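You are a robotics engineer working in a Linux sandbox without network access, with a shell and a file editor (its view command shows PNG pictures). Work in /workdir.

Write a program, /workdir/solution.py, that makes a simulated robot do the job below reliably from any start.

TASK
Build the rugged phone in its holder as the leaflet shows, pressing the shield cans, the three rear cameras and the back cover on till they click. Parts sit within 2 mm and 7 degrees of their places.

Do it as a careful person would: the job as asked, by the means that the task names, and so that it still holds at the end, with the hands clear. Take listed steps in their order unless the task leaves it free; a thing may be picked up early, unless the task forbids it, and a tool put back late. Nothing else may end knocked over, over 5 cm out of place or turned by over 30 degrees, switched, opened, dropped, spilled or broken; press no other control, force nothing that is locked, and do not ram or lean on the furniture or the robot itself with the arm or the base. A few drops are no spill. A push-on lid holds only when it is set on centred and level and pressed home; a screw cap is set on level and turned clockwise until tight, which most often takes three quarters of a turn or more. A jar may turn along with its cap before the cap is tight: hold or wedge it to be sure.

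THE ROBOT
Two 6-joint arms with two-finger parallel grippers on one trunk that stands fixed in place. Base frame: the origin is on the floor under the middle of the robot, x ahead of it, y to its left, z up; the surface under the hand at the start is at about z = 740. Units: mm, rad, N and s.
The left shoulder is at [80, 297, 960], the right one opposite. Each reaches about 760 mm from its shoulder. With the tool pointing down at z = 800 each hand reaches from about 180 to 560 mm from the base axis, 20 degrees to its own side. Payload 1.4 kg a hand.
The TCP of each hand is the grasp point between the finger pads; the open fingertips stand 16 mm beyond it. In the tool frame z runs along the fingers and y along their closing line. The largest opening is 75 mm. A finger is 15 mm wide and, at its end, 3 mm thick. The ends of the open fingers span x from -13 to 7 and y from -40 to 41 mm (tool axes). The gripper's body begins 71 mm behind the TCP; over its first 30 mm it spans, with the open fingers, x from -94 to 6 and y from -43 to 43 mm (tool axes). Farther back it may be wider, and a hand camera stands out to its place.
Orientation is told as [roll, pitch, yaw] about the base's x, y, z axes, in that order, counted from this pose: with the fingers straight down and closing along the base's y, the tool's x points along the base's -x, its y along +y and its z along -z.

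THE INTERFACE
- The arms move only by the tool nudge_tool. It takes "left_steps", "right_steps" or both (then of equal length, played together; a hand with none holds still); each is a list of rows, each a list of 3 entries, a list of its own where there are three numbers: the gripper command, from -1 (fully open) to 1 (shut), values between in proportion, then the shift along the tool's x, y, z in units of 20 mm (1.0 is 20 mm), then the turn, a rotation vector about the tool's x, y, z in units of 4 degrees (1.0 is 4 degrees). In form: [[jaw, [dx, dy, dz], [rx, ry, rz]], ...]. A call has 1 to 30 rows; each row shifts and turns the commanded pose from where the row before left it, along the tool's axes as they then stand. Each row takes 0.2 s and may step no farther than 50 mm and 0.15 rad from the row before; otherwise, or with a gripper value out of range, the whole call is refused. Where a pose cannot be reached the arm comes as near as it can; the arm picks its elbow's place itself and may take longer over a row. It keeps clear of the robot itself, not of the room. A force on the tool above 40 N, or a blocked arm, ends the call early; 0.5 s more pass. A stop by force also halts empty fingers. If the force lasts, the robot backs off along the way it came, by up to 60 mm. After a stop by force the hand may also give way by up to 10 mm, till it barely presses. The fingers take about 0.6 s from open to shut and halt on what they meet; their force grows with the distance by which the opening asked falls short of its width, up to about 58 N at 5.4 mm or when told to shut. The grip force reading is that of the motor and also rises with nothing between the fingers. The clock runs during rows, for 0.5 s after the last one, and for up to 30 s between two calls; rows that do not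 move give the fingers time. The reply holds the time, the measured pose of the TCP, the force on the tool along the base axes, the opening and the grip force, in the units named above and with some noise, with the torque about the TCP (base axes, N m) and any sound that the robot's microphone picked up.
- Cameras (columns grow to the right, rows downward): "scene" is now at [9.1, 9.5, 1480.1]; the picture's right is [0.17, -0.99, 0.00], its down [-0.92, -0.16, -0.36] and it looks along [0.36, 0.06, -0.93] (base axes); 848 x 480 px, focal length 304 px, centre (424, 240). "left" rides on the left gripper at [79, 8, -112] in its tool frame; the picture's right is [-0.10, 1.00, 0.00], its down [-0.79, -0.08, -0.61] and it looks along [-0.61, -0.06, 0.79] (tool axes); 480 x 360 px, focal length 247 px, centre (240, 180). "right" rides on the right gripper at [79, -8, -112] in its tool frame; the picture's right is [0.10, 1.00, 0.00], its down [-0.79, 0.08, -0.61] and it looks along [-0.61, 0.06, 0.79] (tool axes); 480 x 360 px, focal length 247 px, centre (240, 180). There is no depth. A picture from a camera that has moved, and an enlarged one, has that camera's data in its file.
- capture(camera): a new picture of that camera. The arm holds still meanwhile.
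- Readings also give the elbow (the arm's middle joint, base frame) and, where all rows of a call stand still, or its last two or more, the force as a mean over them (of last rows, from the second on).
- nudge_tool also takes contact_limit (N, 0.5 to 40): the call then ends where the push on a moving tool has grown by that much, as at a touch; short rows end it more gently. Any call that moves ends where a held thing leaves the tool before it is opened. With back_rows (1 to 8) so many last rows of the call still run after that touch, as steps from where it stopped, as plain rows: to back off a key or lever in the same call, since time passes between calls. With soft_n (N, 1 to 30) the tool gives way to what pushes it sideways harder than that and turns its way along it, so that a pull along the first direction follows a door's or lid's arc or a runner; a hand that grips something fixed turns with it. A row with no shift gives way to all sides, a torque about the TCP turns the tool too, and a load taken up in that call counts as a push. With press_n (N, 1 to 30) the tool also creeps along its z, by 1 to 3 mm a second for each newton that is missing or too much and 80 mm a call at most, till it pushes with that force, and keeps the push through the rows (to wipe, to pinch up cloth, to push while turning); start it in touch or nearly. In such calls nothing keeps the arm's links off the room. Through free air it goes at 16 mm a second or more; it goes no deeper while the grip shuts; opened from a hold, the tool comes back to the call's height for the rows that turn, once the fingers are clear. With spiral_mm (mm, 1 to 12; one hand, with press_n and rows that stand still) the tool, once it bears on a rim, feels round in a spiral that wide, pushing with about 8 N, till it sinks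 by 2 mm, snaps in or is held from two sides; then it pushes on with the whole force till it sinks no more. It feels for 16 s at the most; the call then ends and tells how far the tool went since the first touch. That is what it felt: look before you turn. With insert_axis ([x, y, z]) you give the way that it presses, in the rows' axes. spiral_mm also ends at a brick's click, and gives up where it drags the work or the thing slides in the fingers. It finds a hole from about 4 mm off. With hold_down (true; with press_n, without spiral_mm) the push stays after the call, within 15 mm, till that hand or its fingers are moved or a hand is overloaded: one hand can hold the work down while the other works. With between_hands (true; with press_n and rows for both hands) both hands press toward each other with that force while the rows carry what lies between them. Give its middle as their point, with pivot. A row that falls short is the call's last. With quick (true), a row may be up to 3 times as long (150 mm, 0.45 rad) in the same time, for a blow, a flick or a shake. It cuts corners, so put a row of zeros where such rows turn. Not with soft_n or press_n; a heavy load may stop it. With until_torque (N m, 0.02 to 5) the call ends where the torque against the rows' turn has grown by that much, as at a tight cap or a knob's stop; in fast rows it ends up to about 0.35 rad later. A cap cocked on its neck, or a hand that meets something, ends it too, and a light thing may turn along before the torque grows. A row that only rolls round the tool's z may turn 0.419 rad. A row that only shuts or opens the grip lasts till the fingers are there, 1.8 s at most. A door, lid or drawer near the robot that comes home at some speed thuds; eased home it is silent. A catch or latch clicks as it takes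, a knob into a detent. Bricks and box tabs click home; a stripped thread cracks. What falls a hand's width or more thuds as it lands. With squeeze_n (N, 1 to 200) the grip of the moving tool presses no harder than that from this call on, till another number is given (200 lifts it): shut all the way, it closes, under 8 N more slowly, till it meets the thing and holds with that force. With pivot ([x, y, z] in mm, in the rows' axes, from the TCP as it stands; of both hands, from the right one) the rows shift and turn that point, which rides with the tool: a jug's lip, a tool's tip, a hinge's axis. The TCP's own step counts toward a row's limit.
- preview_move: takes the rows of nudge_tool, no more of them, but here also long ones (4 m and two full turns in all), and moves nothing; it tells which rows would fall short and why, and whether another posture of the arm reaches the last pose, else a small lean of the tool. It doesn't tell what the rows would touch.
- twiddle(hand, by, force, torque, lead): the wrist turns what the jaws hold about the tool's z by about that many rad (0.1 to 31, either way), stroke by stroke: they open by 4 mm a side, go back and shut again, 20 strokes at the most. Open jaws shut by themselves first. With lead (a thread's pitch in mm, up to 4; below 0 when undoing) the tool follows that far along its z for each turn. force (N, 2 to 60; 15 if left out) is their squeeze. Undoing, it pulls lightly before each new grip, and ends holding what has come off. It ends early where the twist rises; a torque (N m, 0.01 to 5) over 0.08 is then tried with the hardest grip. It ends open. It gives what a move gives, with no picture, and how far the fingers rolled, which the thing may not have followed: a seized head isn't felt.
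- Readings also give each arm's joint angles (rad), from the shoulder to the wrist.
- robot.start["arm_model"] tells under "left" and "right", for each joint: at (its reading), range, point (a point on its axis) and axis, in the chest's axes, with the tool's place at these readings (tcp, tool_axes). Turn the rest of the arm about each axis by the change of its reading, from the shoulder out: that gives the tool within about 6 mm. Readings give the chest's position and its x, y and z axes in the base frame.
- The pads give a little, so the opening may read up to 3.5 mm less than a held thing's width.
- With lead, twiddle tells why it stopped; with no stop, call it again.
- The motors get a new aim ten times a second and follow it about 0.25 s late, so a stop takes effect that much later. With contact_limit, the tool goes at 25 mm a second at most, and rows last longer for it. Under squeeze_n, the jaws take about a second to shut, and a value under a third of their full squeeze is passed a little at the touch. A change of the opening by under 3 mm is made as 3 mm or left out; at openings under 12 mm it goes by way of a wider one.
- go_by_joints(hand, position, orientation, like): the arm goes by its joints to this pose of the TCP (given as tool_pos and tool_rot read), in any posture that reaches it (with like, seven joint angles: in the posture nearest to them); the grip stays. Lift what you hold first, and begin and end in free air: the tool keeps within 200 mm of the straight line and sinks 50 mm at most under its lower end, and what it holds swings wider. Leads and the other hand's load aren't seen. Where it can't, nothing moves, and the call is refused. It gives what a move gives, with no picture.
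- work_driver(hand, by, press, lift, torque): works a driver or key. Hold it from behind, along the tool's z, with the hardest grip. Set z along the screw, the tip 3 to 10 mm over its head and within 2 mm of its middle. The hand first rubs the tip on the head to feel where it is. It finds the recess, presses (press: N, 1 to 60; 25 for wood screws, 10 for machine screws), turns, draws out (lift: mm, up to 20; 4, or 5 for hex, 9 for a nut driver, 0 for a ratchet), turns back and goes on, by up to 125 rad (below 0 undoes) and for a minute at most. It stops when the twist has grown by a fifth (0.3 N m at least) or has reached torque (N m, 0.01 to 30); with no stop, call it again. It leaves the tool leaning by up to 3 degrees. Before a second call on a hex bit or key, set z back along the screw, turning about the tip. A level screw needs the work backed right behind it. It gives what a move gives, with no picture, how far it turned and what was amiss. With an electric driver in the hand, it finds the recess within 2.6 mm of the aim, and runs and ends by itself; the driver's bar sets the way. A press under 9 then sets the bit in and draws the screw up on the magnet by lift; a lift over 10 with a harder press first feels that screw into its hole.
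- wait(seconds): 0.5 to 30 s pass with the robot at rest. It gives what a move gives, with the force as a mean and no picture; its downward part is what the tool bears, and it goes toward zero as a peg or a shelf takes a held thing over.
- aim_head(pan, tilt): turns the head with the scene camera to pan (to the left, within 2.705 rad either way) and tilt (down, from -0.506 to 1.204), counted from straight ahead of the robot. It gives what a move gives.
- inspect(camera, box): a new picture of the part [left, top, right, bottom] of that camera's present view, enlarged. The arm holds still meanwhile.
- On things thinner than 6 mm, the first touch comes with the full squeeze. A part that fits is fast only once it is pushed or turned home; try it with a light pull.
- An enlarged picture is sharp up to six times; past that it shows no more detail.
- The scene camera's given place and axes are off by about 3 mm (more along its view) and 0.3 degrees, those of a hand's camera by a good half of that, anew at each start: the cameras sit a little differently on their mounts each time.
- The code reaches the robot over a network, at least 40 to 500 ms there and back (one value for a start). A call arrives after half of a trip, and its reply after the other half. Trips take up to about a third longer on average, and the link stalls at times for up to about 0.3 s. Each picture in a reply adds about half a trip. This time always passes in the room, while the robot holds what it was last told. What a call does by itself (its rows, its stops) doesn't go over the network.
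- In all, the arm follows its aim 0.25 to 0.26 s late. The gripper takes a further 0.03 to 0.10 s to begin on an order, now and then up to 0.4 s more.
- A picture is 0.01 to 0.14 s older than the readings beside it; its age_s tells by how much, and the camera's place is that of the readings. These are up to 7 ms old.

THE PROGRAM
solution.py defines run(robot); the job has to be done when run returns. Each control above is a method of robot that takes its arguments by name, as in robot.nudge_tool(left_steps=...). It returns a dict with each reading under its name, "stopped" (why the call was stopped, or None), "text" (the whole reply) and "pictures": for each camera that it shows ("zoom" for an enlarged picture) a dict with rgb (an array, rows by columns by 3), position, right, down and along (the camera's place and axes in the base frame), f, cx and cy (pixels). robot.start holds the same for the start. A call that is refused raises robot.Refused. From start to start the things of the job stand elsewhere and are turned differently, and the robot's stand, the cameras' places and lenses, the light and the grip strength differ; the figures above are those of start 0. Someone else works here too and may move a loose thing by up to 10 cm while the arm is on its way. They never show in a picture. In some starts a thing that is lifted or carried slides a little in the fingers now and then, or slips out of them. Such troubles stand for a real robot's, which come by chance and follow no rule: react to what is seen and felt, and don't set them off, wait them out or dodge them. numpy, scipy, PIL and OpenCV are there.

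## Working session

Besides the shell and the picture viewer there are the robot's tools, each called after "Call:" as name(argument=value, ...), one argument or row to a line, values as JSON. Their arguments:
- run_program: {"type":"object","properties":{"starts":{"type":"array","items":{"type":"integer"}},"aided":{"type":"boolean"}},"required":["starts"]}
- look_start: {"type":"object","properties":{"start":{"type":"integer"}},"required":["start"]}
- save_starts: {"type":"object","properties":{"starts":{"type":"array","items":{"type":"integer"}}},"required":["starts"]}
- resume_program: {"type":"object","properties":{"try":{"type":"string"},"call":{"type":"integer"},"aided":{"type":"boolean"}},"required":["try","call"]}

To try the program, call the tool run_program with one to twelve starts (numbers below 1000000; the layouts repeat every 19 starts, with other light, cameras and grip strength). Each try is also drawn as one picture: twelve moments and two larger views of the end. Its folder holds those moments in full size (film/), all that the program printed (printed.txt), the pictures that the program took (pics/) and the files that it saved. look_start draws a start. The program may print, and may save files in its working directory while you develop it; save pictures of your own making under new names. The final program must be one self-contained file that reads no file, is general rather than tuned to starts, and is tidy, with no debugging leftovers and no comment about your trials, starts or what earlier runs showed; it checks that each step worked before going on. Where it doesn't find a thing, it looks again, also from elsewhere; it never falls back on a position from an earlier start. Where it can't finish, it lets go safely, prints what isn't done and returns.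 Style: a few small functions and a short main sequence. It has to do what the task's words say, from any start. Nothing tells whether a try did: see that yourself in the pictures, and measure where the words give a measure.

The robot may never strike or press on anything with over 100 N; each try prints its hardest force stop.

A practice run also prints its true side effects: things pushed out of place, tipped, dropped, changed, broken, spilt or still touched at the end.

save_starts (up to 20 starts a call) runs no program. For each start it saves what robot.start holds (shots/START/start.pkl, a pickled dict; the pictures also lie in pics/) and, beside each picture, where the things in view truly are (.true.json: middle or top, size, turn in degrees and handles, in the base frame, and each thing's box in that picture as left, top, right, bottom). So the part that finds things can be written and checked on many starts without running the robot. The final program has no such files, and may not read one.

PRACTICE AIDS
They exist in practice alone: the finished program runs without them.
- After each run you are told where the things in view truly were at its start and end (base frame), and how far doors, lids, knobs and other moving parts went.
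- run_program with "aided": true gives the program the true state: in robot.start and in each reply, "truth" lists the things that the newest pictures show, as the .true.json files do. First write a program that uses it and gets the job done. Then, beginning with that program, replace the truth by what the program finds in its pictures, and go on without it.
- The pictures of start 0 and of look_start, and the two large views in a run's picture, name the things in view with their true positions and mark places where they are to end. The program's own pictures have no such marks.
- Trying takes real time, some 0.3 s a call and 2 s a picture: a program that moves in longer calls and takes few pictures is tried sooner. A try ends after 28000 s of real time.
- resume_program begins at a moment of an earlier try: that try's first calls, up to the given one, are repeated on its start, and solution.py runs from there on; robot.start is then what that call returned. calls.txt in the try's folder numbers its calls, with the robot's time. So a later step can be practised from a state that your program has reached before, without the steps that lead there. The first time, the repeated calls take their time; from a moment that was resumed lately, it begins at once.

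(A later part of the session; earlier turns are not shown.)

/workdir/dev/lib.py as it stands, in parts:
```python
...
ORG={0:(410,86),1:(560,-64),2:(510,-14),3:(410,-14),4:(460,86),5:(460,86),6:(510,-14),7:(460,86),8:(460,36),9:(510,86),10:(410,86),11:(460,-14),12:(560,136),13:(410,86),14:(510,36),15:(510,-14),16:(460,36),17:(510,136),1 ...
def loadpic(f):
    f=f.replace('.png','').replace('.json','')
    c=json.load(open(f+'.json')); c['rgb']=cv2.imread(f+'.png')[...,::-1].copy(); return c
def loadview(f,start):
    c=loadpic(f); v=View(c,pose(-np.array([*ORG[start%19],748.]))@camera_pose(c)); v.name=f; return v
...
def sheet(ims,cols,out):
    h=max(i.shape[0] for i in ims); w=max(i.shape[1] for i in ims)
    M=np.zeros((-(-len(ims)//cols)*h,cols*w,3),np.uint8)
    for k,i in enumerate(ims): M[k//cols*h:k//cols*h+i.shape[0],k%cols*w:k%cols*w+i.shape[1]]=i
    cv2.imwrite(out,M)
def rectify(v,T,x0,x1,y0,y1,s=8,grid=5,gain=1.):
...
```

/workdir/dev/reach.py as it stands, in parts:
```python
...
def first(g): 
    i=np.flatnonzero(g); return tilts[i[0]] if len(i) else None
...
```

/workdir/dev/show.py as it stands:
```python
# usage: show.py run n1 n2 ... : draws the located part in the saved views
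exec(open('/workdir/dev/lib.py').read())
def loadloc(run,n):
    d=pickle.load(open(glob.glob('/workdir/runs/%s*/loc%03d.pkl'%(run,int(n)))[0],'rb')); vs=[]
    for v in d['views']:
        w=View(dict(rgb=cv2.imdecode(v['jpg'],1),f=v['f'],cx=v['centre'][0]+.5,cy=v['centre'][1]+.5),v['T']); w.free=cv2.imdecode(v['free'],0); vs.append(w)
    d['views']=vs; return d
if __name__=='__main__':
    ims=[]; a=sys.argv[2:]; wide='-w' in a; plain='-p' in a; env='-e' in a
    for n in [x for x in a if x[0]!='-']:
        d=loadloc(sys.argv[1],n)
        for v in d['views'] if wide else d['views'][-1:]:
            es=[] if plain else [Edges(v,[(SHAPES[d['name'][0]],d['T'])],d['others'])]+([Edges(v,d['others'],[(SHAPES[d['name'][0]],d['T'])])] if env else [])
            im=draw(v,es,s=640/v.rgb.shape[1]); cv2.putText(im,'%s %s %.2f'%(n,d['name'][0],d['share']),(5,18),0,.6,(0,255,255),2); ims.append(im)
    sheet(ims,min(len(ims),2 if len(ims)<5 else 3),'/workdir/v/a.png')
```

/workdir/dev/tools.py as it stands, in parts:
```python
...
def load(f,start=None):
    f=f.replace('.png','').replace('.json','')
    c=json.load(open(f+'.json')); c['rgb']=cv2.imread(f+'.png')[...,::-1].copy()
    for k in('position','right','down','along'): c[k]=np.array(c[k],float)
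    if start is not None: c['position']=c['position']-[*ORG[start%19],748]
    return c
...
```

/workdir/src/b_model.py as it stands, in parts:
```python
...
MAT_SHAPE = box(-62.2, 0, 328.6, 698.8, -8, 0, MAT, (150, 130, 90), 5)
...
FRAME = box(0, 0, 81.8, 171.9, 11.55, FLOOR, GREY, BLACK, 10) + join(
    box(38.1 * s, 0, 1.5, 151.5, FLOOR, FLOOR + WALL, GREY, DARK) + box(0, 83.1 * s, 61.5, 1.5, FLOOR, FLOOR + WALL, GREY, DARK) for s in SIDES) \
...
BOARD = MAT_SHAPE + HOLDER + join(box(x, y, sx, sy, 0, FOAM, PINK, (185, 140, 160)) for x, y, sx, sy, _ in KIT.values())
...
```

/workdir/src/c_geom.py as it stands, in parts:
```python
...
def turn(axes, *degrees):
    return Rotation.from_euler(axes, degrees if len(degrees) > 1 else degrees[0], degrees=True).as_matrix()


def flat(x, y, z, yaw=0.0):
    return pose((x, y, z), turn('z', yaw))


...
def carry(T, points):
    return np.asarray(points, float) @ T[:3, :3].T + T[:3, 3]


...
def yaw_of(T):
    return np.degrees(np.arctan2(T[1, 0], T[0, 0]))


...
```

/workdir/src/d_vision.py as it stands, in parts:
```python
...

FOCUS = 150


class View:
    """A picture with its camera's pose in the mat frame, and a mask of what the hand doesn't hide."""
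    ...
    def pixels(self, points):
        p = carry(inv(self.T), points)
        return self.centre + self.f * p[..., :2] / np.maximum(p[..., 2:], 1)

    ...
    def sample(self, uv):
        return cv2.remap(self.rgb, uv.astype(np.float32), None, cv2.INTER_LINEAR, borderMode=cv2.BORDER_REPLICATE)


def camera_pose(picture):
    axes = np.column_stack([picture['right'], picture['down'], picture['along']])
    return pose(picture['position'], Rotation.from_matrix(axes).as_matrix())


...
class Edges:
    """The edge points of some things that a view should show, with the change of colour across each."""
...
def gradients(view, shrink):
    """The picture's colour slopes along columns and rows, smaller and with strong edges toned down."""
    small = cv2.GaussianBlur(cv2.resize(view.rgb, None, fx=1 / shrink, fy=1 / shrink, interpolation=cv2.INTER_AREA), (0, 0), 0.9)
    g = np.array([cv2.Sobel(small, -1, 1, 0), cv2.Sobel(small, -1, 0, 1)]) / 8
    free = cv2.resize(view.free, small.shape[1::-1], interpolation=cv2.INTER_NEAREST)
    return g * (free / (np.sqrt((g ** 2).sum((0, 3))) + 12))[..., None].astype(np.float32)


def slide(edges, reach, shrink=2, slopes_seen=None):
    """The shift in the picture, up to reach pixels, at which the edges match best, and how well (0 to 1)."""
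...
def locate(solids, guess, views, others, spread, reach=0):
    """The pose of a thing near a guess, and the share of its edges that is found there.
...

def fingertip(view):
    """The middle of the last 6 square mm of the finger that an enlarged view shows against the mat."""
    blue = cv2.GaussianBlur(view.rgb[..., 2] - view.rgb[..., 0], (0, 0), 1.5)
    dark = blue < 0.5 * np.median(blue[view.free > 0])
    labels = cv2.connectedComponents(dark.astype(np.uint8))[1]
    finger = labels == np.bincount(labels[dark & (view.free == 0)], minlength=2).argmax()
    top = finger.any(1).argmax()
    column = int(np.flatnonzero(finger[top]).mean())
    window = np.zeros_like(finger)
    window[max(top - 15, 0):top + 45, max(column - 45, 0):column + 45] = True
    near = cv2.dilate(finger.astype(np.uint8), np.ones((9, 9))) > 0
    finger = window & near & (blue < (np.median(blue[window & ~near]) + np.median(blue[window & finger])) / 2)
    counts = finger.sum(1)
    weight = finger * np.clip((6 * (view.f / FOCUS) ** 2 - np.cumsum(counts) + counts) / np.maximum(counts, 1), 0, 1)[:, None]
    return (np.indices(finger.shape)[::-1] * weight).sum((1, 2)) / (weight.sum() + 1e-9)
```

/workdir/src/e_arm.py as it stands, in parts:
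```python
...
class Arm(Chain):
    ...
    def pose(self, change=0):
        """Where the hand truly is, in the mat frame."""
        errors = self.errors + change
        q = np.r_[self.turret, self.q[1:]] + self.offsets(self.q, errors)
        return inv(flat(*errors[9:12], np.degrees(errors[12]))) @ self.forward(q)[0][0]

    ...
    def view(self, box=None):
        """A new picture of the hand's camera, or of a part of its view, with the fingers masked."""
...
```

View /workdir/v/a.png

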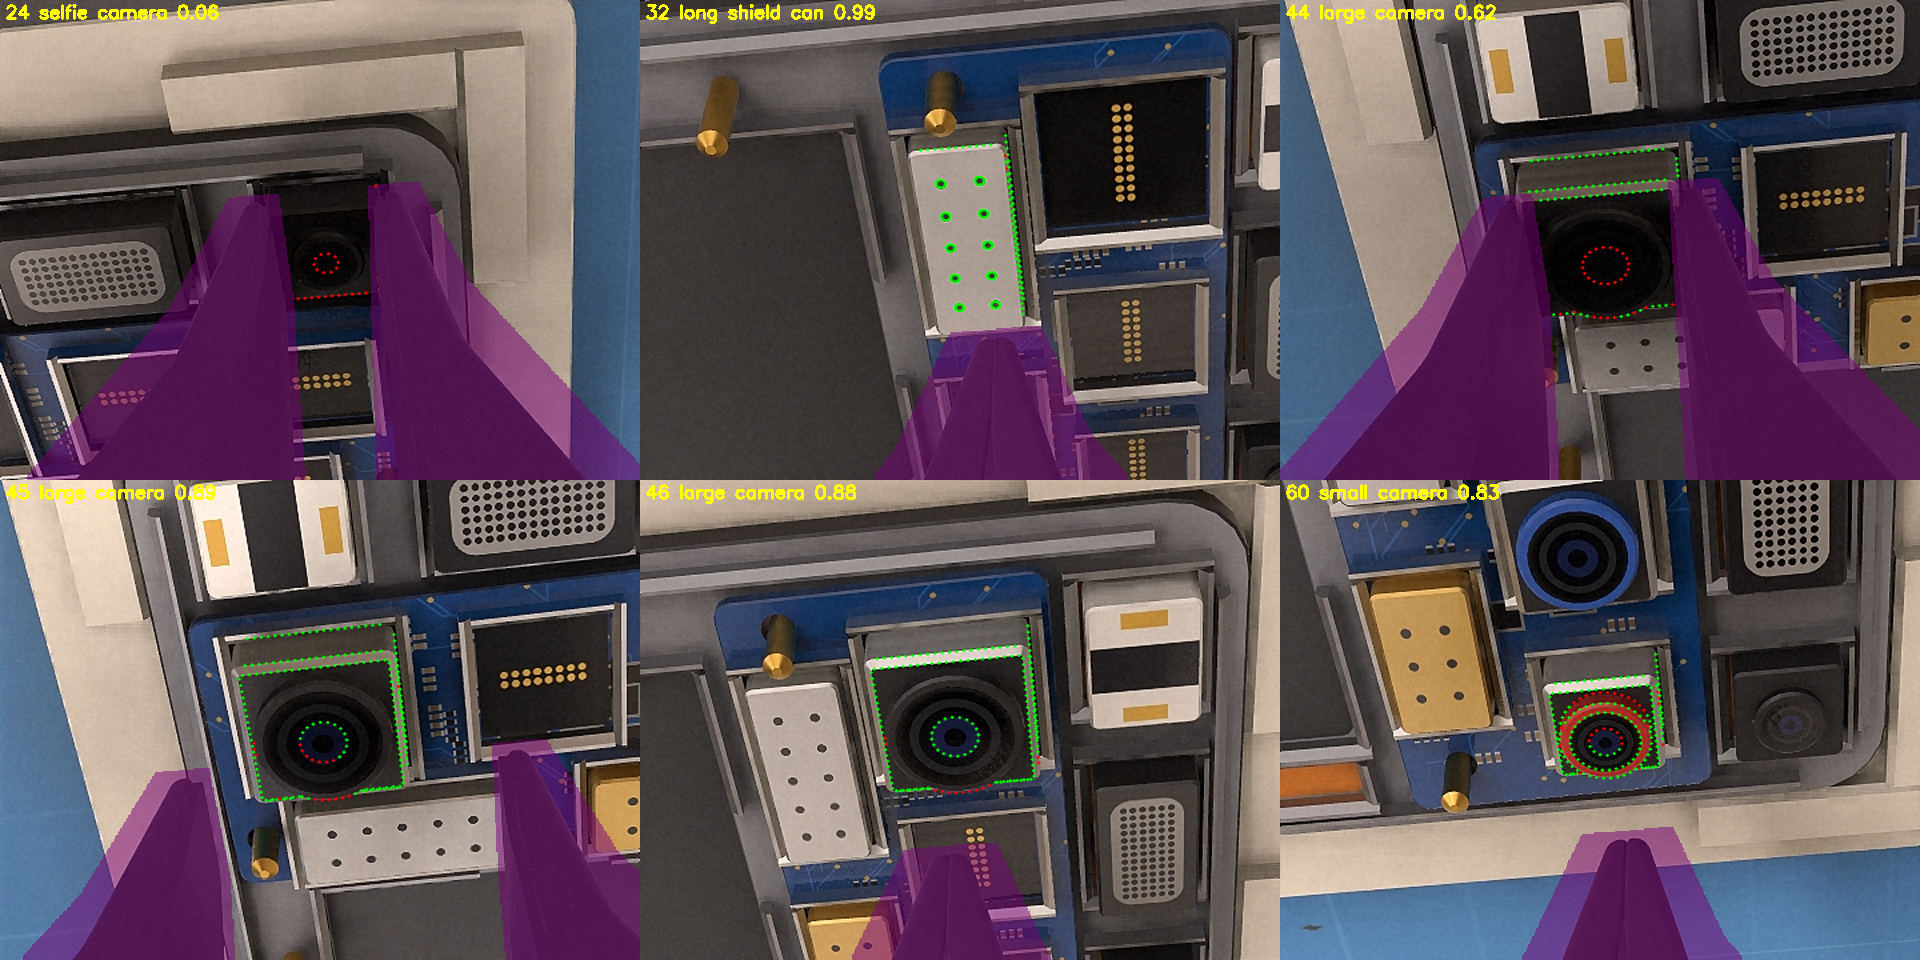

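```bash
cd /workdir && df -h . | tail -1; rm -rf runs/00[2-9]_*/film runs/01[0-8]_*/film runs/01[0-8]_*/pics; cat > dev/t18.py <<'E'
exec(open('/workdir/dev/lib.py').read())
ims=[]
for s in range(19):
    v=loadview('shots/%d/pics/000_scene'%s,s)
    st=pickle.load(open('shots/%d/start.pkl'%s,'rb'))
    im=rectify(v,flat(0,0,5,-90),-420,420,-300,160,s=0.56,grid=1000)
    cv2.putText(im,'%d f%d %s'%(s,v.f,'head' if 'head pan, tilt' in st else ''),(5,30),0,.6,(0,255,255),2); ims.append(im)
    print(s,v.T[:3,3].round(),v.rgb.shape,st.get('head pan, tilt'))
sheet(ims,4,'v/a.png')
E
python3 dev/t18.py
```

```text
/dev/vda        252G  3.2G   78G   4% /
0 [-401.  -76.  732.] (480, 848, 3) [0.171, 1.201]
1 [-328. -778.  345.] (480, 848, 3) None
2 [-362. -757.  314.] (480, 848, 3) None
3 [-319. -766.  410.] (480, 848, 3) None
4 [-381. -742.  348.] (480, 848, 3) None
5 [-448. -675.  450.] (480, 848, 3) None
6 [-519. -627.  485.] (480, 848, 3) None
7 [-422. -737.  304.] (480, 848, 3) None
8 [-444.  -42.  737.] (480, 848, 3) [-0.105, 1.119]
9 [-433. -524.  923.] (480, 848, 3) None
10 [-400.  -66.  735.] (480, 848, 3) [0.342, 1.147]
11 [-356. -760.  327.] (480, 848, 3) None
12 [-406. -514.  948.] (480, 848, 3) None
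13 [-309. -750.  440.] (480, 848, 3) None
14 [-271.  -67. 1055.] (480, 848, 3) None
15 [ -829. -1385.   728.] (480, 848, 3) None
16 [-222. -644.  697.] (480, 848, 3) None
17 [-560. -544. 1094.] (480, 848, 3) None
18 [-327.  469.  956.] (480, 848, 3) None
```

View /workdir/v/a.png

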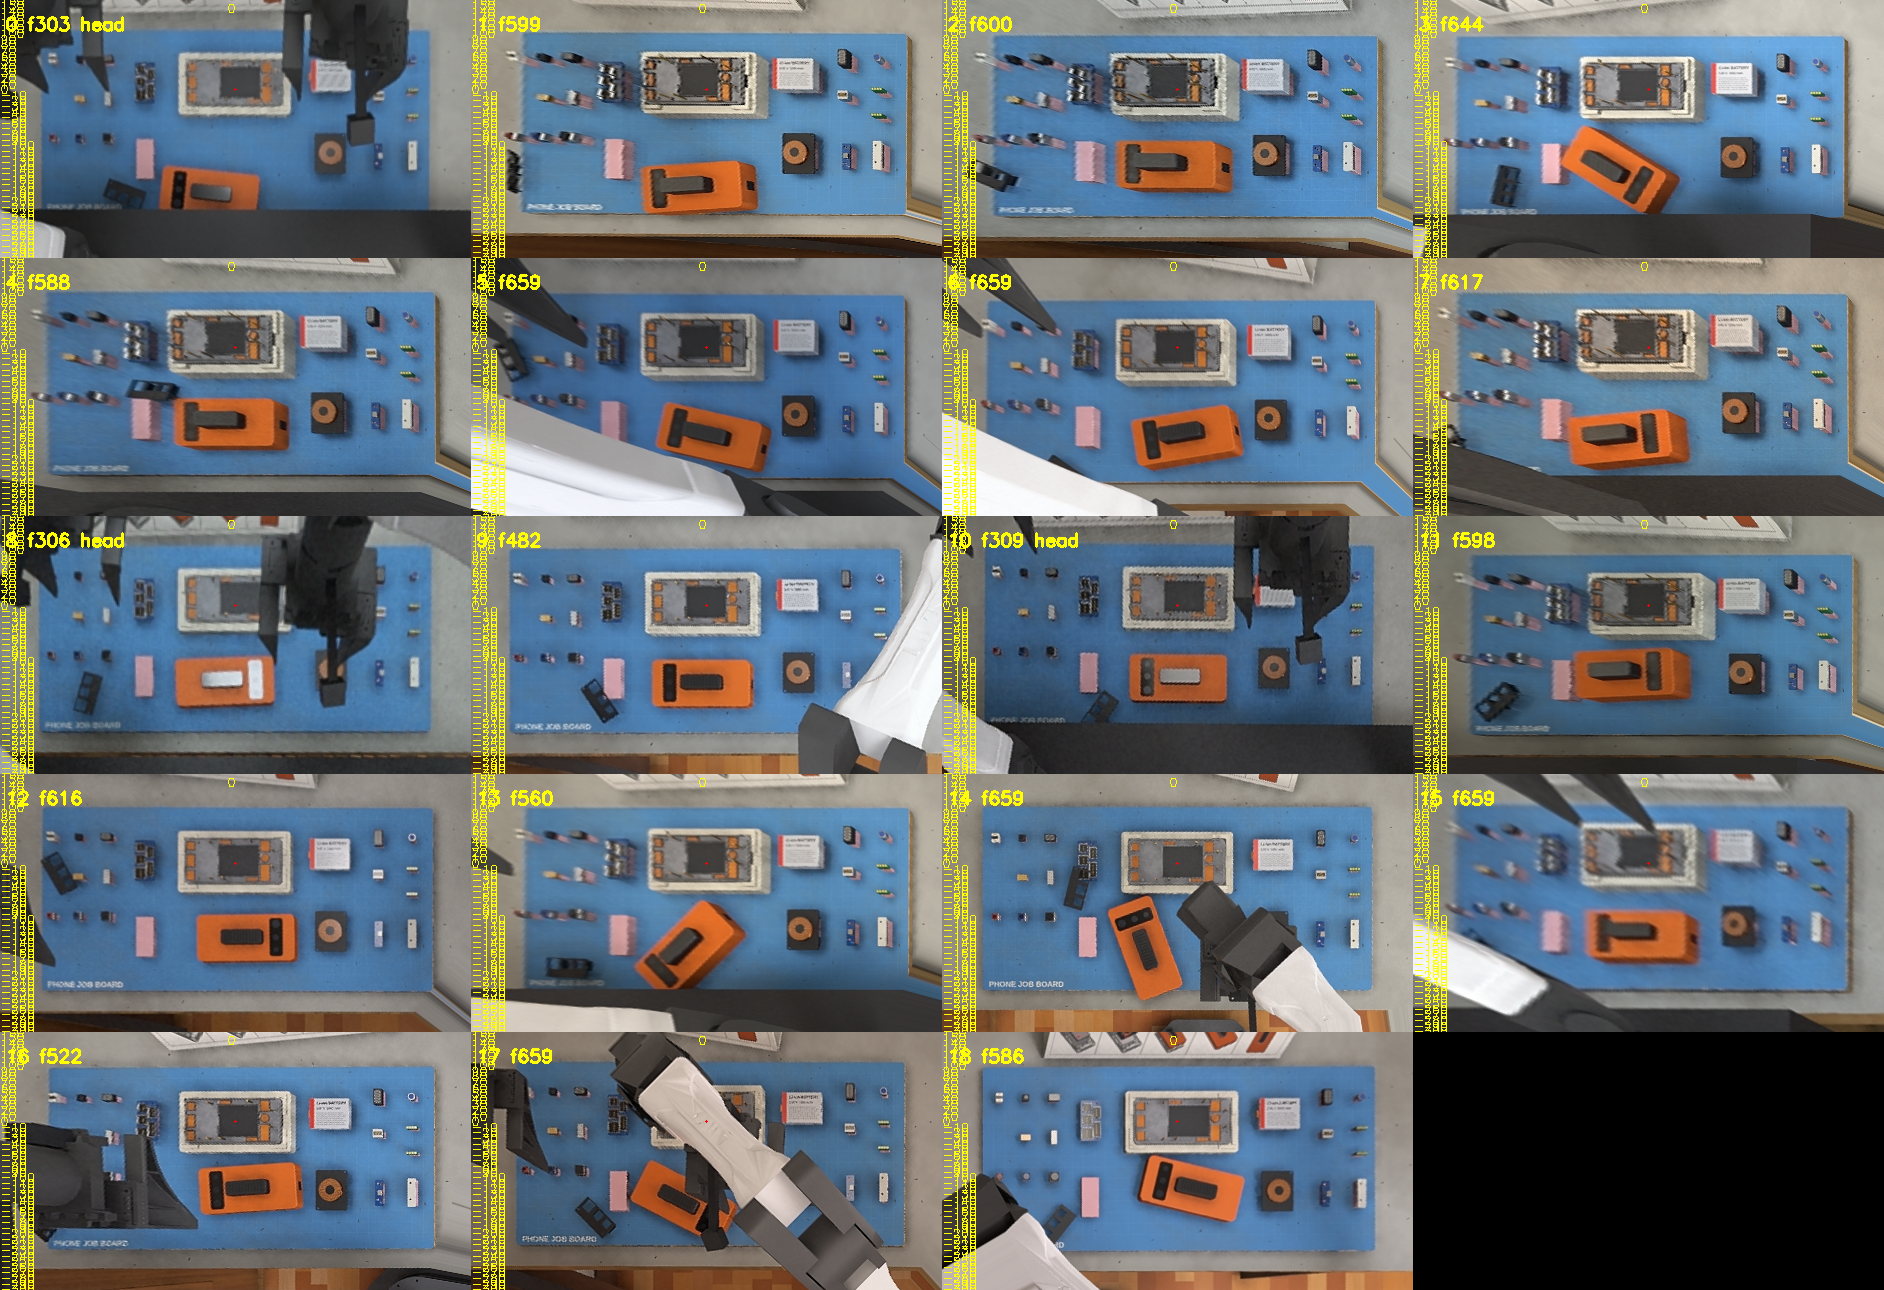

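```bash
cd /workdir && cat > dev/t19.py <<'E'
exec(open('/workdir/dev/lib.py').read())
for s in range(19):
    seen={}
    for c in ('scene','left','right'):
        for t in json.load(open('shots/%d/pics/000_%s.true.json'%(s,c)))['things']:
            if t['name'] in('camera bracket','rugged back cover'): seen[t['name']]=t
    for n,t in seen.items():
        print(s,n[:6],np.array(t['centre'])-[*ORG[s],748],{k:v for k,v in t.items() if k not in('name','centre','box')})
E
python3 dev/t19.py | cut -c1-220
```

```text
0 camera [-194.  197.    3.] {'size': [35.0, 72.0, 6.0], 'yaw': -20.0, 'tilt': 0, 'foot_top_z': [748.0, 754.0]}
1 camera [-154.  355.    1.] {'size': [35.0, 72.0, 6.0], 'yaw': 93.0, 'tilt': 24, 'foot_top_z': [738.0, 760.0]}
2 camera [-156.  341.    3.] {'size': [35.0, 72.0, 6.0], 'yaw': 157.0, 'tilt': 0, 'foot_top_z': [748.0, 754.0]}
3 camera [-171.  247.    3.] {'size': [35.0, 72.0, 6.0], 'yaw': 78.0, 'tilt': 0, 'foot_top_z': [748.0, 754.0]}
4 camera [-81. 145.   5.] {'size': [35.0, 72.0, 6.0], 'yaw': 175.0, 'tilt': 7, 'foot_top_z': [748.0, 758.0]}
5 camera [-22. 338.   3.] {'size': [35.0, 72.0, 6.0], 'yaw': -64.0, 'tilt': 0, 'foot_top_z': [748.0, 754.0]}
6 camera [-215.  200.    3.] {'size': [35.0, 72.0, 6.0], 'yaw': -35.0, 'tilt': 0, 'foot_top_z': [748.0, 754.0]}
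7 camera [-178.  342.    3.] {'size': [35.0, 72.0, 6.0], 'yaw': 118.0, 'tilt': 0, 'foot_top_z': [748.0, 754.0]}
8 camera [-161.  260.    3.] {'size': [35.0, 72.0, 6.0], 'yaw': -106.0, 'tilt': 0, 'foot_top_z': [748.0, 754.0]}
9 camera [-172.  184.    5.] {'size': [35.0, 72.0, 6.0], 'yaw': 122.0, 'tilt': 8, 'foot_top_z': [746.0, 760.0]}
10 camera [-201.  140.    3.] {'size': [35.0, 72.0, 6.0], 'yaw': -126.0, 'tilt': 0, 'foot_top_z': [748.0, 754.0]}
11 camera [-170.  285.    3.] {'size': [35.0, 72.0, 6.0], 'yaw': -139.0, 'tilt': 0, 'foot_top_z': [748.0, 754.0]}
12 camera [-19. 315.   3.] {'size': [35.0, 72.0, 6.0], 'yaw': 120.0, 'tilt': 0, 'foot_top_z': [748.0, 754.0]}
13 camera [-190.  258.    3.] {'size': [35.0, 72.0, 6.0], 'yaw': 178.0, 'tilt': 0, 'foot_top_z': [748.0, 754.0]}
14 camera [-46. 177.   8.] {'size': [35.0, 72.0, 6.0], 'yaw': 73.0, 'tilt': 9, 'foot_top_z': [748.0, 765.0]}
15 camera [-161.  295.    3.] {'size': [35.0, 72.0, 6.0], 'yaw': 136.0, 'tilt': 0, 'foot_top_z': [748.0, 754.0]}
16 camera [-176.  339.    3.] {'size': [35.0, 72.0, 6.0], 'yaw': 47.0, 'tilt': 6, 'foot_top_z': [744.0, 758.0]}
17 camera [-179.  203.    3.] {'size': [35.0, 72.0, 6.0], 'yaw': 135.0, 'tilt': 0, 'foot_top_z': [748.0, 754.0]}
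18 camera [-182.  219.    3.] {'size': [35.0, 72.0, 6.0], 'yaw': -129.0, 'tilt': 0, 'foot_top_z': [748.0, 754.0]}
```

```bash
cd /workdir && cat > dev/t20.py <<'E'
exec(open('/workdir/dev/lib.py').read())
log=pickle.load(open('runs/013_start10/log.pkl','rb')); ims=[]
for l in log:
    if l['n'] in('bracket',):
        for z in l['zs']: ims.append(cv2.resize(np.clip(z['rgb']*1.8,0,255).astype(np.uint8)[...,::-1],(640,480)))
for l in log:
    if l['n'] in('cover',):
        for z in l['zs'][:1]: ims.append(cv2.resize(z['rgb'][...,::-1],(640,480)))
print(len(ims)); sheet(ims[:9],3,'v/a.png')
E
python3 dev/t20.py
```

```text
12
```

View /workdir/v/a.png

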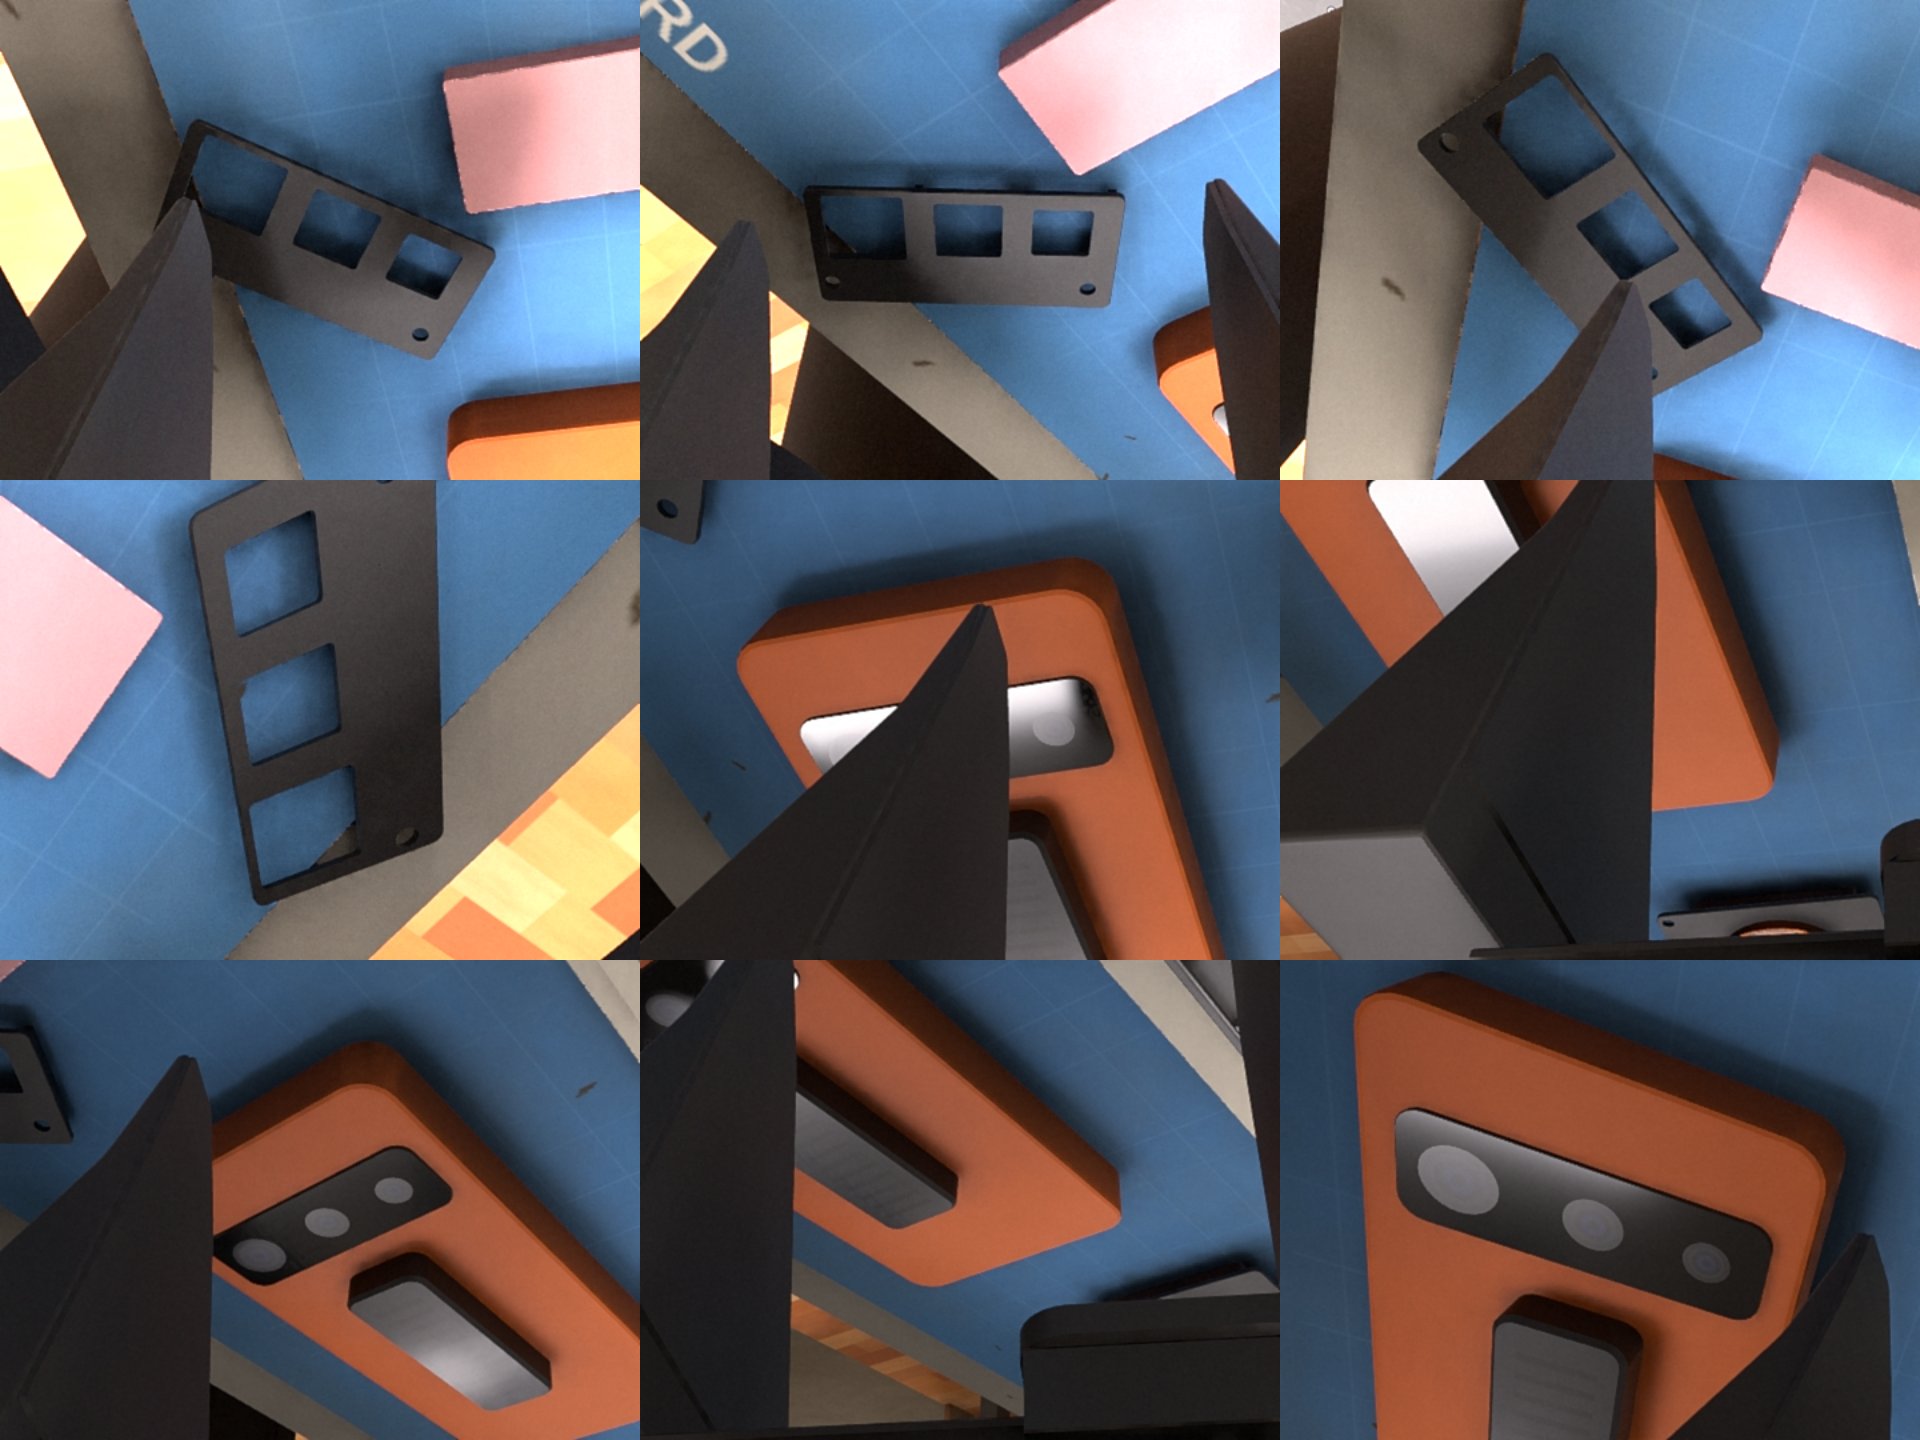

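```bash
cd /workdir && cat > dev/t21.py <<'E'
import sys; sys.argv=['x']; __name__='x'
exec(open('/workdir/dev/show.py').read())
ims=[]
for n in (20,21,22,25,14,19,40,41,43,47,49,55):
    d=loadloc('025',n); v=d['views'][-1]; c=v.pixels(carry(d['T'],(0,0,4))); h=int(17*v.f/150)
    im=cv2.getRectSubPix(v.rgb,(2*h,2*h),tuple(c)); im=255*(im/255)**.6
    ims.append(cv2.resize(im.astype(np.uint8)[...,::-1],(470,470),interpolation=cv2.INTER_CUBIC))
print(v.rgb.shape); sheet(ims,4,'v/a.png')
E
python3 dev/t21.py
```

```text
(360, 480, 3)
```

View /workdir/v/a.png

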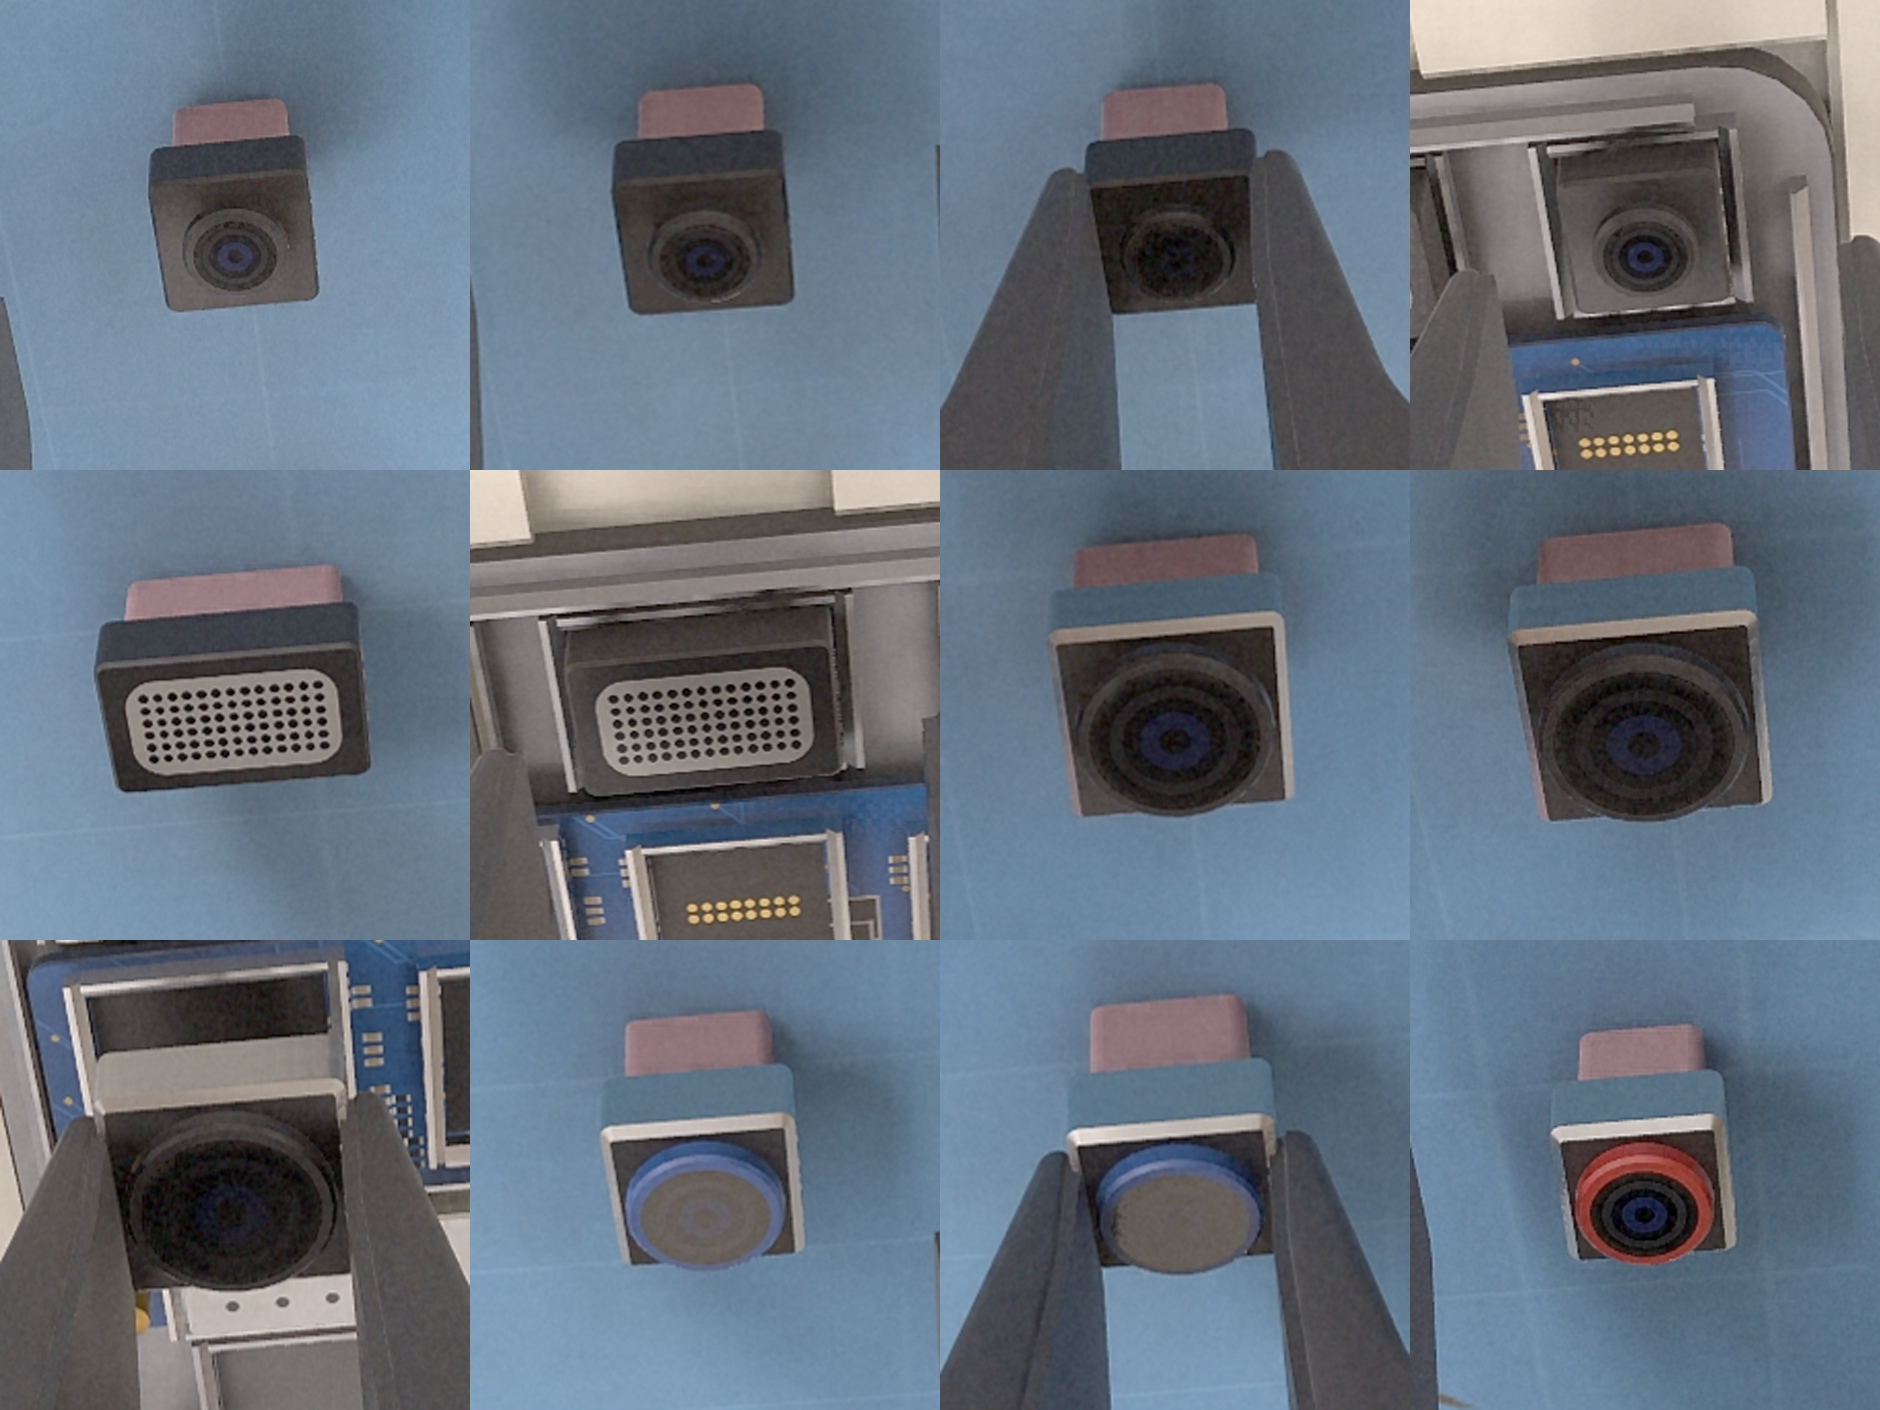

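```bash
cd /workdir && python3 - <<'E'
s=open('src/d_vision.py').read()
s=s.replace('''def fingertip(view):''','''def from_above(middle, radius, scale):
    """An empty view of a square round a point from far above, with so many pixels to a mm."""
    size = 2 * int(radius * scale)
    return View({'rgb': np.zeros((size, size, 3)), 'f': FAR * scale, 'cx': size / 2, 'cy': size / 2},
                pose(np.add(middle, (0, 0, FAR)), turn('x', 180)))


def search(solids, view, known, middle, radius, scale, yaws):
    """Where a thing may lie, level with a point and within a radius of it: scores and poses, the best first."""
    top = np.add(middle, (0, 0, np.median(np.asarray(solids)[:, 5])))
    blank, seen = from_above(top, radius, scale), from_above(top, radius, scale)
    rays = seen.rays(np.indices(seen.free.shape)[::-1].reshape(2, -1).T)
    uv = view.pixels(seen.T[:3, 3] - rays * FAR / rays[:, 2:])
    unknown = view.free.copy()
    for point in view.pixels(Edges(view, known, gap=2).points) if known else ():
        cv2.circle(unknown, np.rint(point).astype(int), 2, 0, -1)
    maps = uv.reshape(*seen.free.shape, 2).astype(np.float32)
    seen.rgb, seen.free = view.sample(maps), cv2.remap(unknown, maps, None, cv2.INTER_NEAREST)
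    slopes_seen, found = gradients(seen, 1), []
    for yaw in yaws:
        T = flat(*middle, yaw)
        shift, score = slide(Edges(blank, [(solids, T)], [(MAT_SHAPE, pose(middle))] * bool(known), gap=2), radius * scale, 1, slopes_seen)
        found.append((score, pose((shift[0] / scale, -shift[1] / scale, 0)) @ T))
    return sorted(found, key=lambda f: -f[0])


def fingertip(view):''')
s=s.replace("FOCUS = 150\n","FOCUS, FAR = 150, 3000\n")
open('src/d_vision.py','w').write(s)
E
cat > dev/t22.py <<'E'
exec(open('/workdir/dev/lib.py').read())
for s in range(19):
    c=loadpic('shots/%d/pics/000_scene'%s); v=View(c,camera_pose(c)); t=time.time()
    f=search(BOARD+FRAME,v,[],(480,0,748),420,0.3,range(-180,180,3))
    T,sh=locate(BOARD+FRAME,f[0][1],[v],[],(10,10,1,.1,.1,2))
    other=[x[0] for x in f if abs(yaw_of(x[1]))>10][0]
    print(s,round(f[0][0],3),round(other,3),f[0][1][:3,3]-[*ORG[s],748],round(yaw_of(f[0][1])),'|',T[:3,3]-[*ORG[s],748],round(yaw_of(T),2),round(sh,2),round(time.time()-t,1))
E
python3 dev/t22.py
```

```text
0 0.41 0.199 [3.33 0.67 0.  ] 0 | [ 7.07  0.4  -0.13] -0.01 0.64 5.4
1 0.302 0.216 [ 3.33 -6.    0.  ] 0 | [ 6.24 -2.58 -0.45] -0.3 0.81 5.4
2 0.274 0.217 [ 0. -6.  0.] 0 | [ 1.97 -2.25 -0.25] -0.1 0.82 5.4
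3 0.377 0.249 [-3.33  4.    0.  ] 0 | [-1.27  5.65 -0.21] 0.07 0.7 5.5
4 0.313 0.229 [ 0.   -2.67  0.  ] 0 | [ 1.09 -4.08  1.95] 0.0 0.82 5.2
5 0.35 0.207 [-3.33  0.67  0.  ] 0 | [-4.62 -2.19  3.18] -0.12 0.69 5.3
6 0.39 0.218 [-13.33  -2.67   0.  ] 0 | [-11.21  -1.34   0.26] 0.13 0.73 5.4
7 0.252 0.189 [0.   0.67 0.  ] 0 | [ 0.38 -1.47  1.51] 0.09 0.74 5.4
8 0.311 0.176 [3.33 0.67 0.  ] 0 | [6.01 2.16 0.41] 0.28 0.49 5.5
9 0.479 0.234 [0. 4. 0.] 0 | [1.35 4.32 0.66] 0.03 0.77 5.3
10 0.421 0.193 [10.   -2.67  0.  ] 0 | [10.42 -3.28 -0.02] -0.43 0.65 5.5
11 0.297 0.21 [ -6.67 -16.     0.  ] 0 | [-1.86 -8.58 -1.76] -0.04 0.78 5.2
12 0.494 0.221 [ 0.   -2.67  0.  ] 0 | [ 0.24 -1.88  0.47] -0.16 0.78 5.3
13 0.378 0.239 [  0.   -12.67   0.  ] 0 | [ 2.9  -8.7  -0.58] -0.21 0.7 5.4
14 0.492 0.203 [0.   0.67 0.  ] 0 | [ 0.62 -0.38 -0.1 ] -0.04 0.75 5.0
15 0.312 0.223 [6.67 0.67 0.  ] 0 | [6.43 0.35 1.13] -0.31 0.76 5.2
16 0.49 0.231 [-3.33 -9.33  0.  ] 0 | [-1.81 -4.33 -1.42] 0.1 0.76 5.2
17 0.155 0.131 [ 3.33 -9.33  0.  ] 0 | [ 7.46 -3.37 -0.58] -0.1 0.4 5.2
18 0.522 0.224 [-3.33 -2.67  0.  ] 0 | [-3.09 -4.68  1.08] 0.06 0.76 5.2
```

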